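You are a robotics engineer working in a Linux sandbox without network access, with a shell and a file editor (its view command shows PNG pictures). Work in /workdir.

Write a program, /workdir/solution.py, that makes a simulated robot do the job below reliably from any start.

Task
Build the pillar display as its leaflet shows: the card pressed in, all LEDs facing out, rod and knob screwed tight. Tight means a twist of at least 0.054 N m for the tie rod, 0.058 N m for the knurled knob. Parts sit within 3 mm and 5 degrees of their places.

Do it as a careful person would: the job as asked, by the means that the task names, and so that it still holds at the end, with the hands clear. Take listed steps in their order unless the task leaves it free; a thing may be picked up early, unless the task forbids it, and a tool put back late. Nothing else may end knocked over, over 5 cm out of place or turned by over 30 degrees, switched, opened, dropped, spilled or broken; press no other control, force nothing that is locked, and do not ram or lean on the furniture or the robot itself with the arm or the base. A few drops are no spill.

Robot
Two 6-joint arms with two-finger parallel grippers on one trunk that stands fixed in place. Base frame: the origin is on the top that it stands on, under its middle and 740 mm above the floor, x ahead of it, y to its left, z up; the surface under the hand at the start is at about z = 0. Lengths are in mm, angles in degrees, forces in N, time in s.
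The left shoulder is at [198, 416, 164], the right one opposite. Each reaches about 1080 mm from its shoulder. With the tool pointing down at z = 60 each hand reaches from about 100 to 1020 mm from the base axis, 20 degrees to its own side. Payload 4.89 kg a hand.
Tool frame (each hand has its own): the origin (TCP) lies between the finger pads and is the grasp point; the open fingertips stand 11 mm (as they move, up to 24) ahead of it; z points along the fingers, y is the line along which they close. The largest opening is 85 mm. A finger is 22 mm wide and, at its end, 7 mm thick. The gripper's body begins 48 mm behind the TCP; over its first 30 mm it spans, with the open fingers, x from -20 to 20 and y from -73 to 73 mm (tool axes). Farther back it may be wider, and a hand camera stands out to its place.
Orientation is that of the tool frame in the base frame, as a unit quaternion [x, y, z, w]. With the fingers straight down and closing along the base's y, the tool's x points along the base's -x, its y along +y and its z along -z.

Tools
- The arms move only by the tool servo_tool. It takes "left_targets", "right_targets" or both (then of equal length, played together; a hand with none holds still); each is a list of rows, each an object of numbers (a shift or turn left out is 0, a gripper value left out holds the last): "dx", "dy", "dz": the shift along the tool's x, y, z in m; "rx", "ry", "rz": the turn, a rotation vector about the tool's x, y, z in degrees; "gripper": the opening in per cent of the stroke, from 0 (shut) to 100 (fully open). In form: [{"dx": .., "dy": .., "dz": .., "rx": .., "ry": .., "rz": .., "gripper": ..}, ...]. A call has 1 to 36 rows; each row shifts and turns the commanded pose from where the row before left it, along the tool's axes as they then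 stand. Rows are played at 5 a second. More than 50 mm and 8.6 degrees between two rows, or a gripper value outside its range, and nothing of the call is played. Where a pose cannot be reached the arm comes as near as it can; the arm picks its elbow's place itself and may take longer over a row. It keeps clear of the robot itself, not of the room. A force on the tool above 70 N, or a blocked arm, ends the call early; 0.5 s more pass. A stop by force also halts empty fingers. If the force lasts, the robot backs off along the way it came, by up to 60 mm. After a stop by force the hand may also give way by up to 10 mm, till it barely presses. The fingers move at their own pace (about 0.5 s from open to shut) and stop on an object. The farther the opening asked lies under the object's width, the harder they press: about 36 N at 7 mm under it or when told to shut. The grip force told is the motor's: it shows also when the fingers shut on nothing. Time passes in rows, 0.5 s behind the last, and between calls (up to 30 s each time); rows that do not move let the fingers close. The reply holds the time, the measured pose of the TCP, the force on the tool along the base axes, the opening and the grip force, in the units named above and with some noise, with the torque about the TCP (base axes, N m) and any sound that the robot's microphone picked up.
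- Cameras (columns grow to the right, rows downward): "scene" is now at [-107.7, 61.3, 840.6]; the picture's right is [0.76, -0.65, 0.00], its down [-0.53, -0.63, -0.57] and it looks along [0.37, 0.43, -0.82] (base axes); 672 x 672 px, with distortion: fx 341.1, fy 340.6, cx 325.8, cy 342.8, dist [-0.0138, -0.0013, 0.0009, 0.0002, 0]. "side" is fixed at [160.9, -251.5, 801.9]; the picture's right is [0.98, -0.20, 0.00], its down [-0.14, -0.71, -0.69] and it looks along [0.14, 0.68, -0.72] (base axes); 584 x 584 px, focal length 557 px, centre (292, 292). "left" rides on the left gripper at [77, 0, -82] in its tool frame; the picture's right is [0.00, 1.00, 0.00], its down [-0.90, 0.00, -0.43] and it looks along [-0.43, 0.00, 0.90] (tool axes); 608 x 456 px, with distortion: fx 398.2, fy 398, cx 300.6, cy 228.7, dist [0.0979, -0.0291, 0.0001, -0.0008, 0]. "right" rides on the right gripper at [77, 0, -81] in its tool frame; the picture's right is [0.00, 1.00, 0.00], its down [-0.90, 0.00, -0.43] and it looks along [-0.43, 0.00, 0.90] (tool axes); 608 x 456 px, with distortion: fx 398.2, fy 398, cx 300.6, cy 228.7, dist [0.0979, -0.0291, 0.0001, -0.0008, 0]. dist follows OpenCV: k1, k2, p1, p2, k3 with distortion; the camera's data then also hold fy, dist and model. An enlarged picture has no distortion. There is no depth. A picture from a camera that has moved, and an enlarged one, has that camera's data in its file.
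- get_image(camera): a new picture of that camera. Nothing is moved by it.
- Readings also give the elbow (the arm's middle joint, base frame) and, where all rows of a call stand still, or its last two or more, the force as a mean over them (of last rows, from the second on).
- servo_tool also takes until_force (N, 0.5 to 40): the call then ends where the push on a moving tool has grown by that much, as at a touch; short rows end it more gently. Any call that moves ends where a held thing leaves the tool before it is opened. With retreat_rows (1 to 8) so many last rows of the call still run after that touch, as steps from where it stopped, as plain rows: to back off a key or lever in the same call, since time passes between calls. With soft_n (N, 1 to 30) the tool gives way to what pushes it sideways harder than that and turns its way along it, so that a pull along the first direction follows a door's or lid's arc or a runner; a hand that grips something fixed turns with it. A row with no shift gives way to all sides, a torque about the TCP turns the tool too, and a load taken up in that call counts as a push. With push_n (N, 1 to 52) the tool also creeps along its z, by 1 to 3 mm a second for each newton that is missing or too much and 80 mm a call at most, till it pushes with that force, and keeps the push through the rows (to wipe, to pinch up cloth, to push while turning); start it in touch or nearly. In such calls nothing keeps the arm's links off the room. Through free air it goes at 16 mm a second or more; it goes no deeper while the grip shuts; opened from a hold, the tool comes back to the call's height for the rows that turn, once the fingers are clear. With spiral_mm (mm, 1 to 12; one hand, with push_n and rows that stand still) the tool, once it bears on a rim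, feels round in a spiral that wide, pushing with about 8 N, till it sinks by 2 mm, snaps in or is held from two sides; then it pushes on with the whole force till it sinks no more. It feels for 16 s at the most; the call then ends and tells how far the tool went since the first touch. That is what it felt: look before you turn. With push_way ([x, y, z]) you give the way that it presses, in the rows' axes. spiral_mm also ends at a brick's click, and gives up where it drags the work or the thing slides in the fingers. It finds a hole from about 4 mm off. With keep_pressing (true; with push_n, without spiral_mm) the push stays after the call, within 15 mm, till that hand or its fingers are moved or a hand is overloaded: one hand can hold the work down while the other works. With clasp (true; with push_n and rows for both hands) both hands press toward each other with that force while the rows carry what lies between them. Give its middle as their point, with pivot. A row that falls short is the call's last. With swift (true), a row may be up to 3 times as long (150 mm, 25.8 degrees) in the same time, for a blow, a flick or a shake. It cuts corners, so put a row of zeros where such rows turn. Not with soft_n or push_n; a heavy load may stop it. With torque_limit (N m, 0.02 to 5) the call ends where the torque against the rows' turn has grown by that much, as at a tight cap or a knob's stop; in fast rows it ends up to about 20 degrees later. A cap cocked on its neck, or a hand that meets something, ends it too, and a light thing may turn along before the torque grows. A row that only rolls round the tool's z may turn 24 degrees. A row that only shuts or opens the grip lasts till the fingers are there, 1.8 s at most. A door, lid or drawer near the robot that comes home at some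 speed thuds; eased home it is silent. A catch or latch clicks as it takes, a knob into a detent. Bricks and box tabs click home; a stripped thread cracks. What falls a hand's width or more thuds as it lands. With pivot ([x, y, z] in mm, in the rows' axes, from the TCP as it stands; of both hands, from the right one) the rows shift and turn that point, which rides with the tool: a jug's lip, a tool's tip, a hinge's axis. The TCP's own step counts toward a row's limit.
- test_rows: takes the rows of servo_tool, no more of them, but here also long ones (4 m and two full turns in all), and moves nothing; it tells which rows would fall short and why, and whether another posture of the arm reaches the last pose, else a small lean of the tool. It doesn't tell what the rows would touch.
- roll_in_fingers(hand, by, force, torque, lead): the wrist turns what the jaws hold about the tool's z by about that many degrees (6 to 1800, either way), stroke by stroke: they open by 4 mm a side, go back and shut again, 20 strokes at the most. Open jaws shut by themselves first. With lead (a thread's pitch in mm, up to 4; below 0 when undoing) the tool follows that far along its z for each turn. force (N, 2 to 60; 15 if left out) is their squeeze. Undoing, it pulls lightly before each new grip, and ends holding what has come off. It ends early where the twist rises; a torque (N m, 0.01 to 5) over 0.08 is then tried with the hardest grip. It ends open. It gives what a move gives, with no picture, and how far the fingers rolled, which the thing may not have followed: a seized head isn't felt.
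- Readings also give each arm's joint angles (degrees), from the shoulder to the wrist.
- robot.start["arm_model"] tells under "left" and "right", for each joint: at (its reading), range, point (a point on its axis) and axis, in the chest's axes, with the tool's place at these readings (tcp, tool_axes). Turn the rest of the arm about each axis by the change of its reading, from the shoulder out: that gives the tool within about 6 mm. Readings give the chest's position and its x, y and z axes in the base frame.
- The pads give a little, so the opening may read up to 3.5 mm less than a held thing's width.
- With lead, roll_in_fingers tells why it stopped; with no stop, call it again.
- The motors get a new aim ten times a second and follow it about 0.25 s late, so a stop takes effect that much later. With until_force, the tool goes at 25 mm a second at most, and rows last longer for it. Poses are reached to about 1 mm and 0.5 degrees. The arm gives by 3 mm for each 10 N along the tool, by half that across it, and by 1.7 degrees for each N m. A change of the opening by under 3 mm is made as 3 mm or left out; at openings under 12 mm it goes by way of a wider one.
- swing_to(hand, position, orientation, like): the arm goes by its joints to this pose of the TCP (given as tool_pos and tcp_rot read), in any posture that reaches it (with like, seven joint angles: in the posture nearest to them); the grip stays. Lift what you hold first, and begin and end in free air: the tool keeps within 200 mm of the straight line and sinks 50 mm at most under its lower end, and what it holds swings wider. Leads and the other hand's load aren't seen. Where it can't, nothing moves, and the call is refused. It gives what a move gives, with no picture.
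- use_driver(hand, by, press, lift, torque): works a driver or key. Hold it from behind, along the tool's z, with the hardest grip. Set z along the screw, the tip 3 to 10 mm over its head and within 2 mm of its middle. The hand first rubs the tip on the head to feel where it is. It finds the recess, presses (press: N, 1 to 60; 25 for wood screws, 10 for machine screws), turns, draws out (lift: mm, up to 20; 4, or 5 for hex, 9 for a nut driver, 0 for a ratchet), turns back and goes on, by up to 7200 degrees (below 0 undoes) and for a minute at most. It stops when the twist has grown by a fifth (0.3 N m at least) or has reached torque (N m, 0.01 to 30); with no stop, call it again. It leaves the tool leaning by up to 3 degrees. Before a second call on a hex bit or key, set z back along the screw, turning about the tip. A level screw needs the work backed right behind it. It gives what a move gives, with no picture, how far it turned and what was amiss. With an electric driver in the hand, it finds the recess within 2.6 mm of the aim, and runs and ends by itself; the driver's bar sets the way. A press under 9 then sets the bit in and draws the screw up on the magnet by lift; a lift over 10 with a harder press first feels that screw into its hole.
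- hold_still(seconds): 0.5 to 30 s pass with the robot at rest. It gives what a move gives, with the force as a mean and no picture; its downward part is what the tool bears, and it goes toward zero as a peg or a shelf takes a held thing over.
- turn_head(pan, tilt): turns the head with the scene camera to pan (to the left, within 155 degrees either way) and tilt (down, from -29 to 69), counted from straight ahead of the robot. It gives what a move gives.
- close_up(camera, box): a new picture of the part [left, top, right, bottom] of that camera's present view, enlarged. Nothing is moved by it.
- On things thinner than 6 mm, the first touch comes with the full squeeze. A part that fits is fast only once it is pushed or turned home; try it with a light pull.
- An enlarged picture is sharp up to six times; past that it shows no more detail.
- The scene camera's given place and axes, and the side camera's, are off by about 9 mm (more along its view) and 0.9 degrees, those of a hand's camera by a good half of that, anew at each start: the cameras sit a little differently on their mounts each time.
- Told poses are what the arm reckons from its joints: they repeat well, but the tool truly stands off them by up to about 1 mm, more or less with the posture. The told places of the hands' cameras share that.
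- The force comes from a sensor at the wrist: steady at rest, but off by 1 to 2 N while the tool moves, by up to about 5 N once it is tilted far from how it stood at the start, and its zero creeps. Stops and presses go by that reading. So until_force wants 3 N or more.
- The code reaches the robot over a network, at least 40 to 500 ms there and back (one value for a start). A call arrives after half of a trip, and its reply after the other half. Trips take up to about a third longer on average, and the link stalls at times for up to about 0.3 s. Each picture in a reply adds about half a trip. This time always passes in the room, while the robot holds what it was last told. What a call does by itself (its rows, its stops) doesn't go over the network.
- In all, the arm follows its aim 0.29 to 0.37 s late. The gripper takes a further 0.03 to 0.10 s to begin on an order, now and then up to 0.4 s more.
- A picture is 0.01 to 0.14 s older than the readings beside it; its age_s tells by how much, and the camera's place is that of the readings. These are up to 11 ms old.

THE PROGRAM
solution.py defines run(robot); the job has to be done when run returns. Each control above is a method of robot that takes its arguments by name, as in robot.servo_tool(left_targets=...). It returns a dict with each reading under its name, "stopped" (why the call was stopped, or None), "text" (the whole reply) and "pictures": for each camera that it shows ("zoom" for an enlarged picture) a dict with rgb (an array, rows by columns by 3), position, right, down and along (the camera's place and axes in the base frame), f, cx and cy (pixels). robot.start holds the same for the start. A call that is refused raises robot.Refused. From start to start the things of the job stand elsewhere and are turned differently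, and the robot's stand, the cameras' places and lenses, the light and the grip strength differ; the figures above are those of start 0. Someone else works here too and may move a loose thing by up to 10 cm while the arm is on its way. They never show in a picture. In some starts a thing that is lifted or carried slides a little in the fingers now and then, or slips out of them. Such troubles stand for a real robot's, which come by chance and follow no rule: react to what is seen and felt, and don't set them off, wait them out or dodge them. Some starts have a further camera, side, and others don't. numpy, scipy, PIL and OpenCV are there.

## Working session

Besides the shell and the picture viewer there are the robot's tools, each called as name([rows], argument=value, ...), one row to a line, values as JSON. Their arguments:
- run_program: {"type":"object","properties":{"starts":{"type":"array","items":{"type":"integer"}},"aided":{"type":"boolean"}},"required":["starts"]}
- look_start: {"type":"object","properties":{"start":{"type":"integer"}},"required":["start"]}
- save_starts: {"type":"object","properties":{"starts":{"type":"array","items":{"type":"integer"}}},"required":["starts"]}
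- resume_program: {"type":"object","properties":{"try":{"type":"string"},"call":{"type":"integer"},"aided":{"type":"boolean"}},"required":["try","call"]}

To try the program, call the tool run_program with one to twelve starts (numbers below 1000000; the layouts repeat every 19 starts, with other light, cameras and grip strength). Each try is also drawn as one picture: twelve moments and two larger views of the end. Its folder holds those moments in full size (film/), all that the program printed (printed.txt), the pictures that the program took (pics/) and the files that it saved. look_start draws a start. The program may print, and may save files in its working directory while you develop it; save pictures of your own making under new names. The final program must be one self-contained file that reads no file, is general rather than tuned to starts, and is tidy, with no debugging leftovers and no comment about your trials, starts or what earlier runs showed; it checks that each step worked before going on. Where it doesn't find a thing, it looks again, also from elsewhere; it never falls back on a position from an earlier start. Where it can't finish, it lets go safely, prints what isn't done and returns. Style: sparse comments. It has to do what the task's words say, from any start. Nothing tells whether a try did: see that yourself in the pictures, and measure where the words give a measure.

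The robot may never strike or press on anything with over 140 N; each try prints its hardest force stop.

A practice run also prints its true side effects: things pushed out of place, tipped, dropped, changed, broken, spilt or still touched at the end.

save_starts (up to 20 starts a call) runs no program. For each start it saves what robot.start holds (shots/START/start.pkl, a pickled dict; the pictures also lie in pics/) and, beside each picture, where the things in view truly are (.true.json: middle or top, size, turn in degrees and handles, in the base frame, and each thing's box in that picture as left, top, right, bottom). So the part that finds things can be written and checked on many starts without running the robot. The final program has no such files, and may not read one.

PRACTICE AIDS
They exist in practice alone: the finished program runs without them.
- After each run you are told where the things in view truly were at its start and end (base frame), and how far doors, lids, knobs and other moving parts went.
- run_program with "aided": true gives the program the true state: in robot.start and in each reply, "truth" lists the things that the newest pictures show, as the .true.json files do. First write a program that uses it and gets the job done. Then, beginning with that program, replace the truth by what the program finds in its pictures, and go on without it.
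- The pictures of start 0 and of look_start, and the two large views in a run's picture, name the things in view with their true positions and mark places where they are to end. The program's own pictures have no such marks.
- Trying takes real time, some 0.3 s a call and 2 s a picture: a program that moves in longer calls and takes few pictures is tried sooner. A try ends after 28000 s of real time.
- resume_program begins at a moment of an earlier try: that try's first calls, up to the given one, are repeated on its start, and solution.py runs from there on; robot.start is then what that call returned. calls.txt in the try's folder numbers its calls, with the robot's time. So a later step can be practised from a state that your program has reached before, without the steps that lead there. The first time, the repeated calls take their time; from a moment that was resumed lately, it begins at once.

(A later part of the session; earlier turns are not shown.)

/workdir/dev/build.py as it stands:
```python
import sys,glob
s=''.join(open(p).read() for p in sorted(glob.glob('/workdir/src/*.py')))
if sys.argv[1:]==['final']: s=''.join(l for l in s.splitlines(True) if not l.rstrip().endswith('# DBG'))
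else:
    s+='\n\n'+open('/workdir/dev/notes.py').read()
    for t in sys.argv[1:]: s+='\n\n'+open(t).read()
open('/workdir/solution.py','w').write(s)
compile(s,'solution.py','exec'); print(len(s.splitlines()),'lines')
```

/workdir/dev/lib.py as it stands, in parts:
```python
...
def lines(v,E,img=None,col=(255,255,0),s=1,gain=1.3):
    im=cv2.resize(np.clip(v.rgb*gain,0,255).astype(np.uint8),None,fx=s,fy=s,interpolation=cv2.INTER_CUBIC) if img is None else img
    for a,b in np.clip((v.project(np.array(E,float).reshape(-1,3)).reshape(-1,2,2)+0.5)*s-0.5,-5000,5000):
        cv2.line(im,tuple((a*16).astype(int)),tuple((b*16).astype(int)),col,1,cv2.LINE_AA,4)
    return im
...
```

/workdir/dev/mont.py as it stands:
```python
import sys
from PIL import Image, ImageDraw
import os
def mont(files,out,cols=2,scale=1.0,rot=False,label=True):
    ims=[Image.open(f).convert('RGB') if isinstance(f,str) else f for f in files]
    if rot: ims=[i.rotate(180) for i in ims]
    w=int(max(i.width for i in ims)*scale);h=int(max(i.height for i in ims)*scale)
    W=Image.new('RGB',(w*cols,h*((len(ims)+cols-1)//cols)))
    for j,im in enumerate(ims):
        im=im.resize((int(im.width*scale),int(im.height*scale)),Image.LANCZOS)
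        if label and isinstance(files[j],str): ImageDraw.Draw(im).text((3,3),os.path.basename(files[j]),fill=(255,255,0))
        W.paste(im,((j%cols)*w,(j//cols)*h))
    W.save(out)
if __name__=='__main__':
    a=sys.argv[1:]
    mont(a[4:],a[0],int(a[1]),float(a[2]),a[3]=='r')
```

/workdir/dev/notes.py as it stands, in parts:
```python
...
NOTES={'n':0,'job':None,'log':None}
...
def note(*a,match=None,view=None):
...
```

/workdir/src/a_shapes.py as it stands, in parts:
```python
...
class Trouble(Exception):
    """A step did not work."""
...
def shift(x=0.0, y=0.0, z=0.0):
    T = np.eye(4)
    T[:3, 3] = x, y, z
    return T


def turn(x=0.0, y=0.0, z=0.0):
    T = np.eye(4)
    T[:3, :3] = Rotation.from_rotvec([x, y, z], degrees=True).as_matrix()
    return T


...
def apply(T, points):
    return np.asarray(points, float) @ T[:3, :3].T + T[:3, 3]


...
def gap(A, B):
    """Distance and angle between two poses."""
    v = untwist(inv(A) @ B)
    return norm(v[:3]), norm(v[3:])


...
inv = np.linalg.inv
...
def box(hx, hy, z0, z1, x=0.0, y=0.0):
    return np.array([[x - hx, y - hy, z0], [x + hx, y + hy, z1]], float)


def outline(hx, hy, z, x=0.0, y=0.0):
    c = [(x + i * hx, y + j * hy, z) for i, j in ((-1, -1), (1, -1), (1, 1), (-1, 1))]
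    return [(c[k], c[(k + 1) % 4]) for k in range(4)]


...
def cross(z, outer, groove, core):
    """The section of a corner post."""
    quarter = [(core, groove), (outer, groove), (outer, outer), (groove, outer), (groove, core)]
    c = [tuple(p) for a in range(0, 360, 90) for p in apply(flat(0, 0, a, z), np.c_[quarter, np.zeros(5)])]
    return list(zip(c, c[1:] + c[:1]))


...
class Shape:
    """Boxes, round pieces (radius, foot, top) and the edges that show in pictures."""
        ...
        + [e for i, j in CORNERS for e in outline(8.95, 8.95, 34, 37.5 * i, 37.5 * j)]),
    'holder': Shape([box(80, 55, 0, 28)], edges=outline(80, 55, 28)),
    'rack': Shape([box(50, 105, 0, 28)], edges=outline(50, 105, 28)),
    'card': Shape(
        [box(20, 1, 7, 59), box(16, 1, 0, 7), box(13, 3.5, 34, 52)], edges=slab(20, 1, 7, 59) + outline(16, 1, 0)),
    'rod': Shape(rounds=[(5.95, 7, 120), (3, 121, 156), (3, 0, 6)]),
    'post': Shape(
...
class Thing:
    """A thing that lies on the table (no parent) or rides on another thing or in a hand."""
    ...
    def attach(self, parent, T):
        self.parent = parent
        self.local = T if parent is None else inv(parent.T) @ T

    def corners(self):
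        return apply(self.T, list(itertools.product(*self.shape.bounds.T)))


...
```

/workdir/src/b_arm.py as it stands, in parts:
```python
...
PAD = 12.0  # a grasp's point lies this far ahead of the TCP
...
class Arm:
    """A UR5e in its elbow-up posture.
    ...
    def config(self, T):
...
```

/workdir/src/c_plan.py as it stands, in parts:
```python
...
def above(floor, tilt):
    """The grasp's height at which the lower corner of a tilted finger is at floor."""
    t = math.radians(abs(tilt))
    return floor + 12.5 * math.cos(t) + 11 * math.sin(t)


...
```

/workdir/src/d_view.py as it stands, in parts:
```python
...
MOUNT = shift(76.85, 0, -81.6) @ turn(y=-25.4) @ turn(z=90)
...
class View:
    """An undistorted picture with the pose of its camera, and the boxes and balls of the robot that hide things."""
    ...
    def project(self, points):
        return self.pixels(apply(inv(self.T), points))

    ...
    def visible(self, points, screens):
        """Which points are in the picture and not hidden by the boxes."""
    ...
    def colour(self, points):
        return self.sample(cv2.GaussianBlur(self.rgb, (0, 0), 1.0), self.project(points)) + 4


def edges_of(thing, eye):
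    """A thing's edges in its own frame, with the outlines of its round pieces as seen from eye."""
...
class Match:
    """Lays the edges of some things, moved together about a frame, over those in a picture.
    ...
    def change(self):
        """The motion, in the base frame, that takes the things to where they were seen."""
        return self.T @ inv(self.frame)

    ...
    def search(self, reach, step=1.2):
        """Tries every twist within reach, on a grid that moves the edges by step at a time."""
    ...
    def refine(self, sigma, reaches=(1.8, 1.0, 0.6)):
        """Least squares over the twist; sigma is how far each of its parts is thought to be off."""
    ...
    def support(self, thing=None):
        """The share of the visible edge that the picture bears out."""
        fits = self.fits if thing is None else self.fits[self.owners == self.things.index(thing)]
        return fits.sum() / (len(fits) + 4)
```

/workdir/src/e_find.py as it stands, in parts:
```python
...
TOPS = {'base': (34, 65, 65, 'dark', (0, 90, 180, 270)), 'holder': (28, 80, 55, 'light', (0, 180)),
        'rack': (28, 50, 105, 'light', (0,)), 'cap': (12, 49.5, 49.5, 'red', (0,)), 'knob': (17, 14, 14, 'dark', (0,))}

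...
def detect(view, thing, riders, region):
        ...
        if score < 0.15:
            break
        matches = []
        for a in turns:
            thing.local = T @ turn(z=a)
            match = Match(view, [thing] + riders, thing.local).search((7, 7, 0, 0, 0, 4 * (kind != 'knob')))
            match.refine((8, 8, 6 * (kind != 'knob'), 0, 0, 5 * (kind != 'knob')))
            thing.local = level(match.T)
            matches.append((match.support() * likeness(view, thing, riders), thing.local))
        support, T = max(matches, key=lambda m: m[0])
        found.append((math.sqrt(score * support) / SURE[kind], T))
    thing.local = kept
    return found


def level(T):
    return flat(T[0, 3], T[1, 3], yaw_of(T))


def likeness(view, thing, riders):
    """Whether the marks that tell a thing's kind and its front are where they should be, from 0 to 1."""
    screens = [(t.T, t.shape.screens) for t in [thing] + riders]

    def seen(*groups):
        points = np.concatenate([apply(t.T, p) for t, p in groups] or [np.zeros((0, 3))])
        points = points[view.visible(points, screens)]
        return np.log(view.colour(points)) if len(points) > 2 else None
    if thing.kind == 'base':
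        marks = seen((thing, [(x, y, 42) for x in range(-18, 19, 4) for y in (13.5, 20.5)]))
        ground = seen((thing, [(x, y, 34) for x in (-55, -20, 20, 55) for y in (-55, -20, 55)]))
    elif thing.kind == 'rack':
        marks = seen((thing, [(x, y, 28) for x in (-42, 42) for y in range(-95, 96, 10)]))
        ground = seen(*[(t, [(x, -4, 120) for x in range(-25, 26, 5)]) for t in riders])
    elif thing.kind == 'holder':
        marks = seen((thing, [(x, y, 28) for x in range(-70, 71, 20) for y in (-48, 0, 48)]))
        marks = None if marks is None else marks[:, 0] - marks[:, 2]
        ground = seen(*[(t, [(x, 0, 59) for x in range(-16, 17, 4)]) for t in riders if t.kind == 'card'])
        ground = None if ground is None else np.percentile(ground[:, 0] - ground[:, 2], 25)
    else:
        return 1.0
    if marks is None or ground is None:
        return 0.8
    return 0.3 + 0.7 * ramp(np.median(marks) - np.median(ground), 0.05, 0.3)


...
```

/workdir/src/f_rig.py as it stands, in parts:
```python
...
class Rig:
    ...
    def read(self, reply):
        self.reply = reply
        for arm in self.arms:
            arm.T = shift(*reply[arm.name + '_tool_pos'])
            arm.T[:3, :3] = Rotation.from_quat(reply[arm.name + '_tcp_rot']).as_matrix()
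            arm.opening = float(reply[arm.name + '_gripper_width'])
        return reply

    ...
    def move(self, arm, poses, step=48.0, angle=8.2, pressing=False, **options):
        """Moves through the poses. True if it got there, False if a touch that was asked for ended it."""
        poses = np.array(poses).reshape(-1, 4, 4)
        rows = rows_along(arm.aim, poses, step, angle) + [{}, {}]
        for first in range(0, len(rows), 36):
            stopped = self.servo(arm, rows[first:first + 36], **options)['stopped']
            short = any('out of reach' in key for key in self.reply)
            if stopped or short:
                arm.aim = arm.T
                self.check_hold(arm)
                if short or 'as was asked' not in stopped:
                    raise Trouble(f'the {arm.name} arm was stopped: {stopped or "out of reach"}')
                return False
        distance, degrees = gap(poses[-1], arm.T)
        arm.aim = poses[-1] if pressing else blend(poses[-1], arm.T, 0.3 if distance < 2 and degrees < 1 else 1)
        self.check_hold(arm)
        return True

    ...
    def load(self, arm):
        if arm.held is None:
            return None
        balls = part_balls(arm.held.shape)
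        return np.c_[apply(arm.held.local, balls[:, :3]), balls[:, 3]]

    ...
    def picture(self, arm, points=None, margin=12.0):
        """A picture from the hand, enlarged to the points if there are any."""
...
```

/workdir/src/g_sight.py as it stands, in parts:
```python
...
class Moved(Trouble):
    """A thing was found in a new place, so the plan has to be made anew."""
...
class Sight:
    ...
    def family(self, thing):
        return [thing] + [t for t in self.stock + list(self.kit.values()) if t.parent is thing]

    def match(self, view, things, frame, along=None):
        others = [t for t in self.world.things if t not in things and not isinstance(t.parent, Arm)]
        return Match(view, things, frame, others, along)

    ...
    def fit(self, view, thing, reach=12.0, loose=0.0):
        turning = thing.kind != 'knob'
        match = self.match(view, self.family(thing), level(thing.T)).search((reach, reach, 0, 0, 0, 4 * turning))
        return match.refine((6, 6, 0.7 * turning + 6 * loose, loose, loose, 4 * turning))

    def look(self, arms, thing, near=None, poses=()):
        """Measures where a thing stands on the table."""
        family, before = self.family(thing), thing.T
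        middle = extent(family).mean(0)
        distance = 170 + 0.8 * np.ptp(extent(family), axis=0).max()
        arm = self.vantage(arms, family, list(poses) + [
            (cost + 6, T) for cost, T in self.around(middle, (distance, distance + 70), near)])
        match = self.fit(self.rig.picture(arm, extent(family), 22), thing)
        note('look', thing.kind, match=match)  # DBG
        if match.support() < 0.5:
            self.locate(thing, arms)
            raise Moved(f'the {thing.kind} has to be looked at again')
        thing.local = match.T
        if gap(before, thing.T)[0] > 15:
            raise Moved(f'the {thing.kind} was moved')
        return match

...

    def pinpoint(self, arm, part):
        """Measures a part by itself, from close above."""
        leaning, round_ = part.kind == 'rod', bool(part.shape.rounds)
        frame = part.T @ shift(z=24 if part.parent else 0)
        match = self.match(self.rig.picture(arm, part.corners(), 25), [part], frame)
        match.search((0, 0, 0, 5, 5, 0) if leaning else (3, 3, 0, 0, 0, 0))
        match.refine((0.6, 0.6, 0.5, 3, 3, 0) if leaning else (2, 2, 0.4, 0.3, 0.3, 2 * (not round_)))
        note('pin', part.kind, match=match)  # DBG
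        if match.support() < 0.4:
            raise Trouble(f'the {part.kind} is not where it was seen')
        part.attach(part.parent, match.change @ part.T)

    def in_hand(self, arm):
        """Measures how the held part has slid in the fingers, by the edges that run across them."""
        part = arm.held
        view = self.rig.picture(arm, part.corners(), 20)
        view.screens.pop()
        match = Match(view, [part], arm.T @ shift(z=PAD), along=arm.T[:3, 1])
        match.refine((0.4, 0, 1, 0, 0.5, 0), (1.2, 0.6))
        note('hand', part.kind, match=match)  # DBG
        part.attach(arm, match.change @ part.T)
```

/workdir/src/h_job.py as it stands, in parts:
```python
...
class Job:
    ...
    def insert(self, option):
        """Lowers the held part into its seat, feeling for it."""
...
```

```bash
cd /workdir && cat >> dev/lib.py <<'E'
def shot(run,n):
    d=pickle.load(open(glob.glob(f'/workdir/runs/{run}*/dbg/{n:03d}_*.pkl')[0],'rb'))
    a=None
    if d['eye'] is not None: a=Arm('left',(60,420)); a.eye=d['eye']; a.T=d['told']@inv(MOUNT)
    v=View(d['rgb'],d['f'],d['centre'],d['told'],a,d['screens'],d['balls'])
    th=[Thing(k,T) for k,T,p in d['things']]
    for t,(k,T,p) in zip(th,d['things']):
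        if p is not None: t.attach(a if p=='arm' else th[p],T)
    return v,th,[th[i] for i in d['chosen']],d
E
cat > dev/show.py <<'E'
import sys,glob; sys.path.insert(0,'/workdir/dev')
from mont import mont
run=sys.argv[1]; fs=[glob.glob(f'/workdir/runs/{run}*/dbg/{int(n):03d}_*.jpg')[0] for n in sys.argv[2:]]
mont(fs,'/tmp/a.png',min(len(fs),3 if len(fs)>4 else 2),1.0 if len(fs)<=4 else 0.85)
E
python3 dev/show.py 026 38 12 25 21 20 36; grep -n "42[0-9]\.\|41[6-9]\." runs/026_start9/trace.txt | cut -c1-170
```

```text
83:416.9 l 25 {} [347.6  77.9 192.5] 14.7 [0.0, 0.1, 0.1]   
84:419.4 l 4 {} [329.3 119.1 187.5] 14.7 [0.3, 0.0, -0.5]   
85:421.1 l 4 {} [329.  119.4 172.1] 14.7 [0.2, 0.0, 0.0]   
86:423.9 l 11 {'until_force': 6} [329.9 119.5 146.9] 14.7 [0.1, 0.2, 1.1] stopped in row 11 (left hand): the force on the tool changed by as much as was asked; the comman
87:425.1 l 1 {} [329.9 119.5 146.9] 23.2 [-0.2, 0.3, 0.4]   
88:427.2 l 6 {} [329.5 119.6 206.8] 23.2 [0.3, 0.1, -0.3]   
89:428.7 l 1 {} [329.5 119.6 206.7] 84.9 [0.4, 0.2, -0.2]   
97:447.2 l 9 {} [422.5 116.3 191.1] 15.2 [0.3, 0.7, -0.5]   
106:466.4 l 5 {} [406.5 422.2 196.6] 33.1 [0.4, -0.2, 0.0]   
107:468.7 l 5 {} [407.4 422.1 169.1] 33.1 [-0.1, 0.0, 0.2]   
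108:471.7 l 11 {'until_force': 6.0} [407.9 422.5 136.3] 33.1 [0.2, 0.3, 0.5]   
109:473.0 l 1 {} [407.8 422.5 136.4] 14.7 [0.0, -0.2, 0.6]   
110:475.0 l 6 {} [407.4 422.3 172.4] 14.7 [0.0, 0.5, -0.9]   
111:478.0 l 9 {} [421.9 172.1 191.4] 14.7 [0.2, 0.5, -0.6]   
```

View /tmp/a.png

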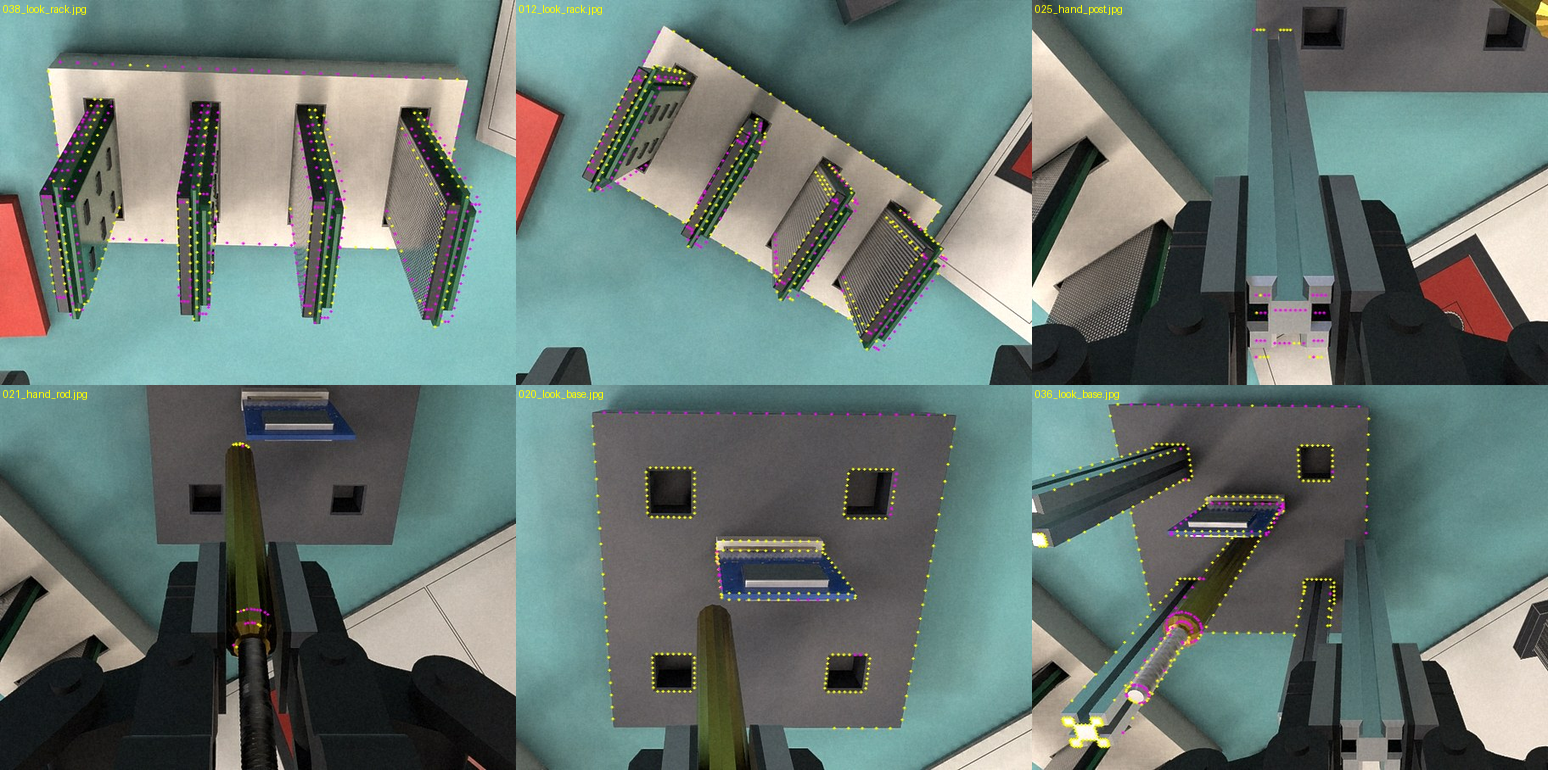

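```bash
cd /workdir && cat > /tmp/t.py <<'E'
import sys; sys.path.insert(0,'/workdir/dev')
from lib import *
ims=[]
for n in (25,29):
    v,th,ch,d=shot('026',n); v.screens=v.screens[:1]
    p=ch[0]; im=lines(v,apply(p.T,p.shape.edges),s=3,gain=1.5)
    ims.append(Image.fromarray(im[850:1362,650:1200]))
    m=Match(v,[p],v.arm.T@shift(z=PAD),along=v.arm.T[:3,1]).search((0,0,10,0,5,0)).refine((0.4,0,5,0,3,0)); print(n,m.x,m.support())
for n,box_ in ((21,(500,700,1050,1212)),(36,(130,750,680,1262)),(19,(600,500,1150,1012))):
    v,th,ch,d=shot('026',n); p=[t for t in th if t.kind=='rod'][0]
    if n==19:
        m=Match(v,[p],p.T@shift(z=24),[t for t in th if t is not p]).search((0,0,0,5,5,0)).refine((0.6,0.6,0.5,3,3,0)); p.attach(None,m.change@p.T); box_=None
    im=lines(v,apply(p.T,edges_of(p,v.T[:3,3])),s=3,gain=1.5)
    c=(v.project(apply(p.T,[0,0,130]))*3).astype(int); c=np.clip(c,(275,256),(1824-275,1362-256))
    ims.append(Image.fromarray(im[c[1]-256:c[1]+256,c[0]-275:c[0]+275]))
mont(ims,'/tmp/a.png',3)
E
python3 /tmp/t.py
```

```text
25 [0.01 0.   1.82 0.   0.01 0.  ] 0.8518518518518519
29 [0.01 0.   0.34 0.   0.17 0.  ] 0.8867924528301887
```

View /tmp/a.png

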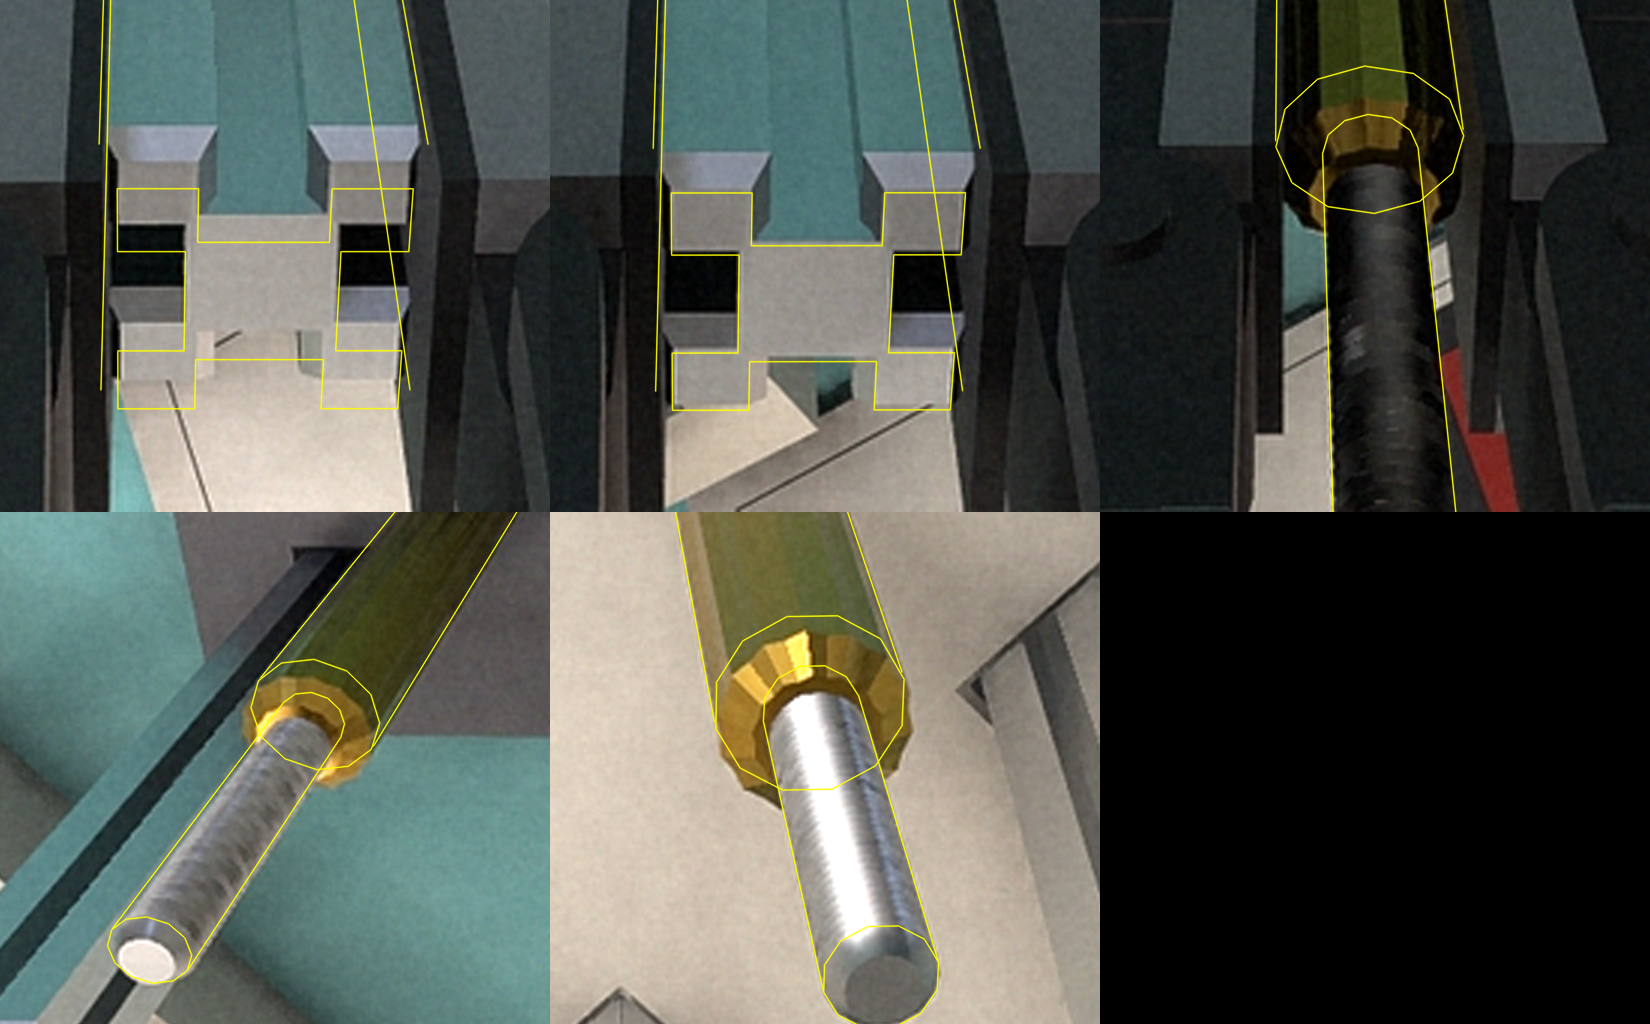

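```bash
cd /workdir && cat > /tmp/t.py <<'E'
import sys; sys.path.insert(0,'/workdir/dev')
from lib import *
for n in (21,24,28,32,36):
    v,th,ch,d=shot('026',n); p=[t for t in th if t.kind=='rod'][0]; T=p.T
    if n==21: v.screens=v.screens[:1]
    else:
        T=Match(v,ch,d['frame']).search((3,3,0,0,0,1)).refine((6,6,.7,0,0,4)).change@T
    o=[]
    for r,z,top in ((5.95,122.5,1),(3,124.3,0),(3,155.5,1),(2.1,157,1),(5.95,7,0)):
        if z==7 and n!=21: continue
        q=Thing('rod',T); q.shape=Shape(rounds=[(r,z-0.01,z)] if top else [(r,z,z+5)])
        if not top: q.shape=Shape([box(.1,.1,0,.1)],edges=edges_of(q,v.T[:3,3])[:6])
        elif r==3: q.shape=Shape([box(.1,.1,0,.1)],edges=edges_of(q,v.T[:3,3])[:6])
        m=Match(v,[q],T).search((0,0,2,0,0,0),0.3).refine((0,0,5,0,0,0),(0.8,0.5)); o.append(f'{z+m.x[2]:.1f}/{m.support():.2f}')
    print(n,*o)
E
python3 /tmp/t.py
```

```text
21 123.0/0.77 125.4/0.75 155.5/0.00 157.0/0.00 7.2/0.75
24 123.0/0.94 125.4/0.75 155.5/0.65 157.3/0.90
28 123.1/0.79 125.5/0.69 155.6/0.40 157.5/0.73
32 122.7/0.90 124.9/0.75 159.5/0.56 157.0/0.90
36 122.8/0.84 125.2/0.69 155.2/0.69 157.0/0.82
```

```bash
cd /workdir && python3 - <<'E'
def sub(p,a,b,cnt=1):
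    s=open(p).read(); assert a in s,(p,a); open(p,'w').write(s.replace(a,b) if cnt==0 else s.replace(a,b,cnt))
open('/workdir/dev/ed.py','w').write('''def sub(p,a,b):
    p='/workdir/src/'+[f for f in __import__('os').listdir('/workdir/src') if f.startswith(p)][0]
    s=open(p).read(); assert s.count(a)==1,(p,s.count(a),a); open(p,'w').write(s.replace(a,b))
def cut(p,a,b,new):
    p='/workdir/src/'+[f for f in __import__('os').listdir('/workdir/src') if f.startswith(p)][0]
    s=open(p).read(); assert s.count(a)==1,(p,s.count(a),a); i=s.index(a); j=len(s) if b is None else s.index(b,i+1); open(p,'w').write(s[:i]+new+s[j:])
''')
E
cat > /tmp/e.py <<'E'
import sys; sys.path.insert(0,'/workdir/dev')
from ed import *
sub('a',"Shape(rounds=[(6, 7, 121), (3, 121, 157), (3, 0, 7)])" if 0 else "Shape(rounds=[(5.95, 7, 120), (3, 121, 156), (3, 0, 6)])","Shape(rounds=[(5.95, 7.1, 123), (3, 125.2, 155.5), (2.1, 155.5, 157.1), (3, 0, 6)])")
sub('a',"Shape([box(80, 55, 0, 28)], edges=outline(80, 55, 28))","Shape([box(80, 55, 0, 28)], edges=outline(80, 55, 28) + outline(80, 55, 0))")
sub('a',"Shape([box(50, 105, 0, 28)], edges=outline(50, 105, 28))","Shape([box(50, 105, 0, 28)], edges=outline(50, 105, 28) + outline(50, 105, 0))")
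sub('e',"'rack': (28, 50, 105, 'light', (0,))","'rack': (28, 50, 105, 'light', (0, 180))")
sub('e','''def likeness(view, thing, riders):''','''def greenness(view, modules):
    """How much greener the modules' top edges are at the back than at the LEDs; below zero if they face the other way."""
    sides = [np.concatenate([apply(m.T, [(x, y, 119.5) for x in range(-20, 21, 4)]) for m in modules]) for y in (3.5, -4)]
    seen = view.visible(sides[0], []) & view.visible(sides[1], [])
    back, front = (np.log(view.colour(points)) @ (-0.5, 1, -0.5) for points in sides)
    return float(np.median((back - front)[seen])) if seen.any() else 0.0


def likeness(view, thing, riders):''')
sub('e',"            matches.append((match.support() * likeness(view, thing, riders), thing.local))","            facing = 0.5 * np.clip(greenness(view, riders), -0.1, 0.1) if kind == 'rack' and riders else 0\n            matches.append((max(match.support() + facing, 0) * likeness(view, thing, riders), thing.local))")
sub('g',"        match = self.match(view, self.family(thing), level(thing.T)).search(","        match = self.match(view, self.firm(thing), level(thing.T)).search(")
sub('g','''    def match(self, view''','''    def firm(self, thing):
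        """A thing and those parts on it that have no play to speak of."""
        return [t for t in self.family(thing) if t is thing or (thing.kind == 'base' and t.kind != 'module')]

    def match(self, view''')
sub('g',"        family, before = self.family(thing), thing.T","        family, before = self.firm(thing), thing.T")
cut('g',"    def pinpoint(",None,'''    def pinpoint(self, arm, part):
        """Measures a part by itself, from close above."""
        view, before, found = self.rig.picture(arm, part.corners(), 25), part.T, []
        leaning, turning = part.kind == 'rod', not part.shape.rounds
        for angle in (0, 180) if part.kind == 'module' else (0,):
            part.attach(part.parent, before @ turn(z=angle))
            match = self.match(view, [part], part.T @ shift(z=24 if part.parent else 0))
            match.search((0, 0, 0, 5, 5, 0) if leaning else (3, 3, 0, 0, 0, 0))
            match.refine((0.6, 0.6, 0.5, 3, 3, 0) if leaning else (2, 2, 0.4, 0.5, 0.3, 2 * turning))
            part.attach(part.parent, match.change @ part.T)
            facing = 2 * greenness(view, [part]) if part.kind == 'module' else 0
            found.append((match.support() + facing, match.support(), angle, part.T))
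            note('pin', part.kind, f'{facing:.2f}', match=match)  # DBG
        _, support, angle, T = max(found, key=lambda f: f[0])
        part.attach(part.parent, T if support > 0.4 else before)
        if support <= 0.4:
            raise Trouble(f'the {part.kind} is not where it was seen')
        if angle:
            raise Moved(f'the {part.kind} faces the other way')

    def in_hand(self, arm):
        """Measures how the held part has slid and swung in the fingers, by the edges that run across them."""
        part, across = arm.held, arm.T[:3, 1]
        view = self.rig.picture(arm, part.corners(), 30)
        view.screens.pop()
        frame = arm.T @ shift(z=PAD)
        frame[:3, 0], frame[:3, 2] = np.cross(across, part.T[:3, 2]), part.T[:3, 2]
        near = Match(view, [part], frame, along=across).refine((0.4, 0, 1, 0, 0.5, 0), (1.2, 0.6))
        far = Match(view, [part], frame, along=across).search((0, 0, 10, 0, 5, 0), 0.8)
        far.refine((0.4, 0, 6, 0, 3, 0), (1.2, 0.6))
        note('hand', part.kind, f'far {far.support():.2f}', far.x[[0, 2, 4]], match=near)  # DBG
        match = far if far.support() > near.support() + 0.15 else near
        part.attach(arm, match.change @ part.T)
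''')
sub('f',"        distance, degrees = gap(poses[-1], arm.T)\n","        distance, degrees = gap(poses[-1], arm.T)\n        errs(arm, poses[-1], len(rows))  # DBG\n")
E
python3 /tmp/e.py; cat >> dev/notes.py <<'E'
def errs(arm,goal,n):
    if NOTES['job'] is None: return
    f=lambda A,B:np.r_[A[:3,3]-B[:3,3],Rotation.from_matrix(A[:3,:3]@B[:3,:3].T).as_rotvec(degrees=True)].round(3).tolist()
    print(repr((arm.name,n,f(goal,arm.aim),f(arm.T,goal),arm.config(arm.T).round(3).tolist())),file=open('errs.txt','a'))
E
python3 dev/build.py
```

```text
1633 lines
```

run_program(starts=[9,8])

```text
start 9: the program ran to its end; ended at 148 s after 59 calls; force stops 0; side effects: none; picture: runs/027_start9/film.png
truly, at the start (base frame, mm): pillar base middle [384.0, 127.0, 21.0], turned 53.0 degrees; corner post middle [345.0, 440.0, 75.0], turned -106.0 degrees; corner post middle [330.0, 387.0, 75.0], turned -106.0 degrees; corner post middle [407.0, 423.0, 75.0], turned -106.0 degrees; corner post middle [392.0, 370.0, 75.0], turned -106.0 degrees; narrow led module middle [322.0, -73.0, 64.0], turned -92.0 degrees; narrow led module middle [376.0, -75.0, 64.0], turned -92.0 degrees; narrow led module middle [430.0, -77.0, 64.0], turned -92.0 degrees; narrow led module middle [484.0, -78.0, 64.0], turned -92.0 degrees; pillar cap middle [213.0, -157.0, 13.0], turned -178.0 degrees; player card middle [377.0, 317.0, 34.0], turned -106.0 degrees; tie rod middle [312.0, 337.0, 83.0], turned -106.0 degrees; knurled knob middle [217.0, 0.0, 9.0], turned -54.0 degrees; post holder middle [361.0, 379.0, 14.0], turned -106.0 degrees; pillar leaflet middle [624.0, 140.0, 133.0], turned -90.0 degrees; module holder middle [403.0, -76.0, 14.0], turned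 -92.0 degrees
truly, at the end (base frame, mm): pillar base middle [398.0, 109.0, 21.0], turned 51.0 degrees; corner post middle [244.0, 236.0, 75.0], turned -38.0 degrees; corner post middle [288.0, 202.0, 75.0], turned -38.0 degrees; corner post middle [283.0, 287.0, 75.0], turned -37.0 degrees; corner post middle [327.0, 254.0, 75.0], turned -37.0 degrees; narrow led module middle [322.0, -73.0, 64.0], turned -92.0 degrees; narrow led module middle [376.0, -75.0, 64.0], turned -92.0 degrees; narrow led module middle [430.0, -77.0, 64.0], turned -92.0 degrees; narrow led module middle [484.0, -78.0, 64.0], turned -92.0 degrees; pillar cap middle [213.0, -157.0, 13.0], turned -178.0 degrees; player card middle [379.0, 202.0, 56.0], turned -29.0 degrees; tie rod middle [338.0, 176.0, 82.0], turned -38.0 degrees; knurled knob middle [217.0, 0.0, 9.0], turned -54.0 degrees; post holder middle [307.0, 229.0, 14.0], turned -38.0 degrees; pillar leaflet middle [624.0, 140.0, 133.0], turned -90.0 degrees; module holder middle [403.0, -76.0, 14.0], turned -92.0 degrees
Trying again: the card left the fingers.
Stopped: the card left the fingers. Not done: card, tie rod, corner post, corner post, corner post, corner post, LED module, LED module, LED module, LED module, cap, knob

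start 8: the program ran to its end; ended at 915 s after 294 calls; force stops 0; side effects: none; picture: runs/027_start8/film.png
truly, at the start (base frame, mm): pillar base middle [234.0, 650.0, 21.0], turned 174.0 degrees; corner post middle [346.0, 814.0, 75.0], turned -86.0 degrees; corner post middle [350.0, 759.0, 75.0], turned -86.0 degrees; corner post middle [410.0, 818.0, 75.0], turned -86.0 degrees; corner post middle [413.0, 763.0, 75.0], turned -86.0 degrees; narrow led module middle [231.0, 393.0, 64.0], turned -78.0 degrees; narrow led module middle [284.0, 404.0, 64.0], turned -78.0 degrees; narrow led module middle [337.0, 415.0, 64.0], turned -78.0 degrees; narrow led module middle [390.0, 426.0, 64.0], turned -78.0 degrees; pillar cap middle [376.0, 207.0, 13.0], turned -122.0 degrees; player card middle [418.0, 709.0, 34.0], turned -86.0 degrees; tie rod middle [350.0, 706.0, 83.0], turned -86.0 degrees; knurled knob middle [509.0, 434.0, 9.0], turned 6.0 degrees; carrying handle middle [471.0, 30.0, 26.0], turned -90.0 degrees; side lock middle [409.0, -2.0, 16.0], turned -90.0 degrees; side lock middle [409.0, 62.0, 16.0], turned -90.0 degrees
truly, at the end (base frame, mm): pillar base middle [234.0, 650.0, 21.0], turned 174.0 degrees; corner post middle [275.0, 684.0, 85.0], turned -95.0 degrees; corner post middle [201.0, 691.0, 85.0], turned -94.0 degrees; corner post middle [268.0, 609.0, 85.0], turned -96.0 degrees; corner post middle [193.0, 616.0, 85.0], turned -95.0 degrees; narrow led module middle [238.0, 688.0, 94.0], turned 174.0 degrees; narrow led module middle [272.0, 647.0, 94.0], turned 84.0 degrees; narrow led module middle [197.0, 653.0, 94.0], turned -96.0 degrees; narrow led module middle [230.0, 613.0, 94.0],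 turned -6.0 degrees; pillar cap middle [234.0, 651.0, 161.0], turned -6.0 degrees; player card middle [232.0, 633.0, 65.0], turned 174.0 degrees; tie rod middle [234.0, 650.0, 105.0], turned -42.0 degrees; knurled knob middle [234.0, 650.0, 183.0], turned 51.0 degrees; post holder middle [382.0, 761.0, 14.0], turned -86.0 degrees; module holder middle [310.0, 409.0, 14.0], turned -77.0 degrees; pillar leaflet middle [606.0, 679.0, 133.0], turned -91.0 degrees
The pillar display is built.
```

```bash
cd /workdir && ls && ls runs | tail -8 && wc -l src/*.py && cat runs/027_start9/log.txt | cut -c1-220 | tail -60
```

```text
dev
pics
runs
shots
solution.py
src
start0
summ.py
summ2.py
025_start24
025_start25
025_start26
025_start27
025_start28
026_start9
027_start8
027_start9
  202 src/a_shapes.py
  202 src/b_arm.py
  196 src/c_plan.py
  182 src/d_view.py
  167 src/e_find.py
  193 src/f_rig.py
  229 src/g_sight.py
  231 src/h_job.py
 1602 total
56 survey 10 [  740.   700. -1260.] base 1.14 holder 1.29 rack 1.36 cap 0.00 knob 1.18
62 locate cap [480 150] 0.00 #1
70 locate cap [200 150] 0.00 #2
73 locate cap [480 400] 0.00 #3
80 locate cap [200 400] 0.00 #4
83 locate cap [ 480 -100] 0.00 #5
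94 locate cap [ 200 -100] 1.35 #6
94 leaflet [627. 139. -90.]
100 cal base n=210 s=0.90 [ 1.16 -3.54 -2.74  0.21 -0.58 -0.02] #7
103 cal base n=178 s=0.82 [ 1.82  4.75 -1.34  0.67  0.1   0.02] #8
107 cal base n=207 s=0.86 [-2.38  6.47 -3.3   0.27  0.4  -0.05] #9
110 cal base n=183 s=0.92 [-10.24   4.06  -2.66  -0.4    0.46   0.  ] #10
114 cal base n=192 s=0.90 [-10.84  -0.25  -2.63  -0.7    0.15  -0.03] #11
114 eye left 5 [-5.3   4.95 -0.72 -0.28  0.45 -0.01 -4.24  0.43 -0.14  0.12] 0.16
120 look rack n=65 s=0.94 [ 3.22 -3.66 -0.21  0.    0.    0.11] #12
125 look holder n=79 s=0.67 [-3.14  6.81 -0.42  0.    0.    0.08] #13
125 leaflet [627. 141. -90.]
125 room [0. 0.] [0. 0.]
125 choose card left 3.3 [ 0. 17. 36.]
130 look holder n=59 s=0.94 [ 0.39 -0.15 -0.16  0.    0.   -0.01] #14
134 pin card 0.00 n=56 s=0.72 [-0.01  0.65 -0.07  0.13  0.01  0.25] #15
141 seize card True 7.1 [-0.42  0.4   0.27 -0.19 -0.04  0.01] [-1.31  0.03  1.12]
```

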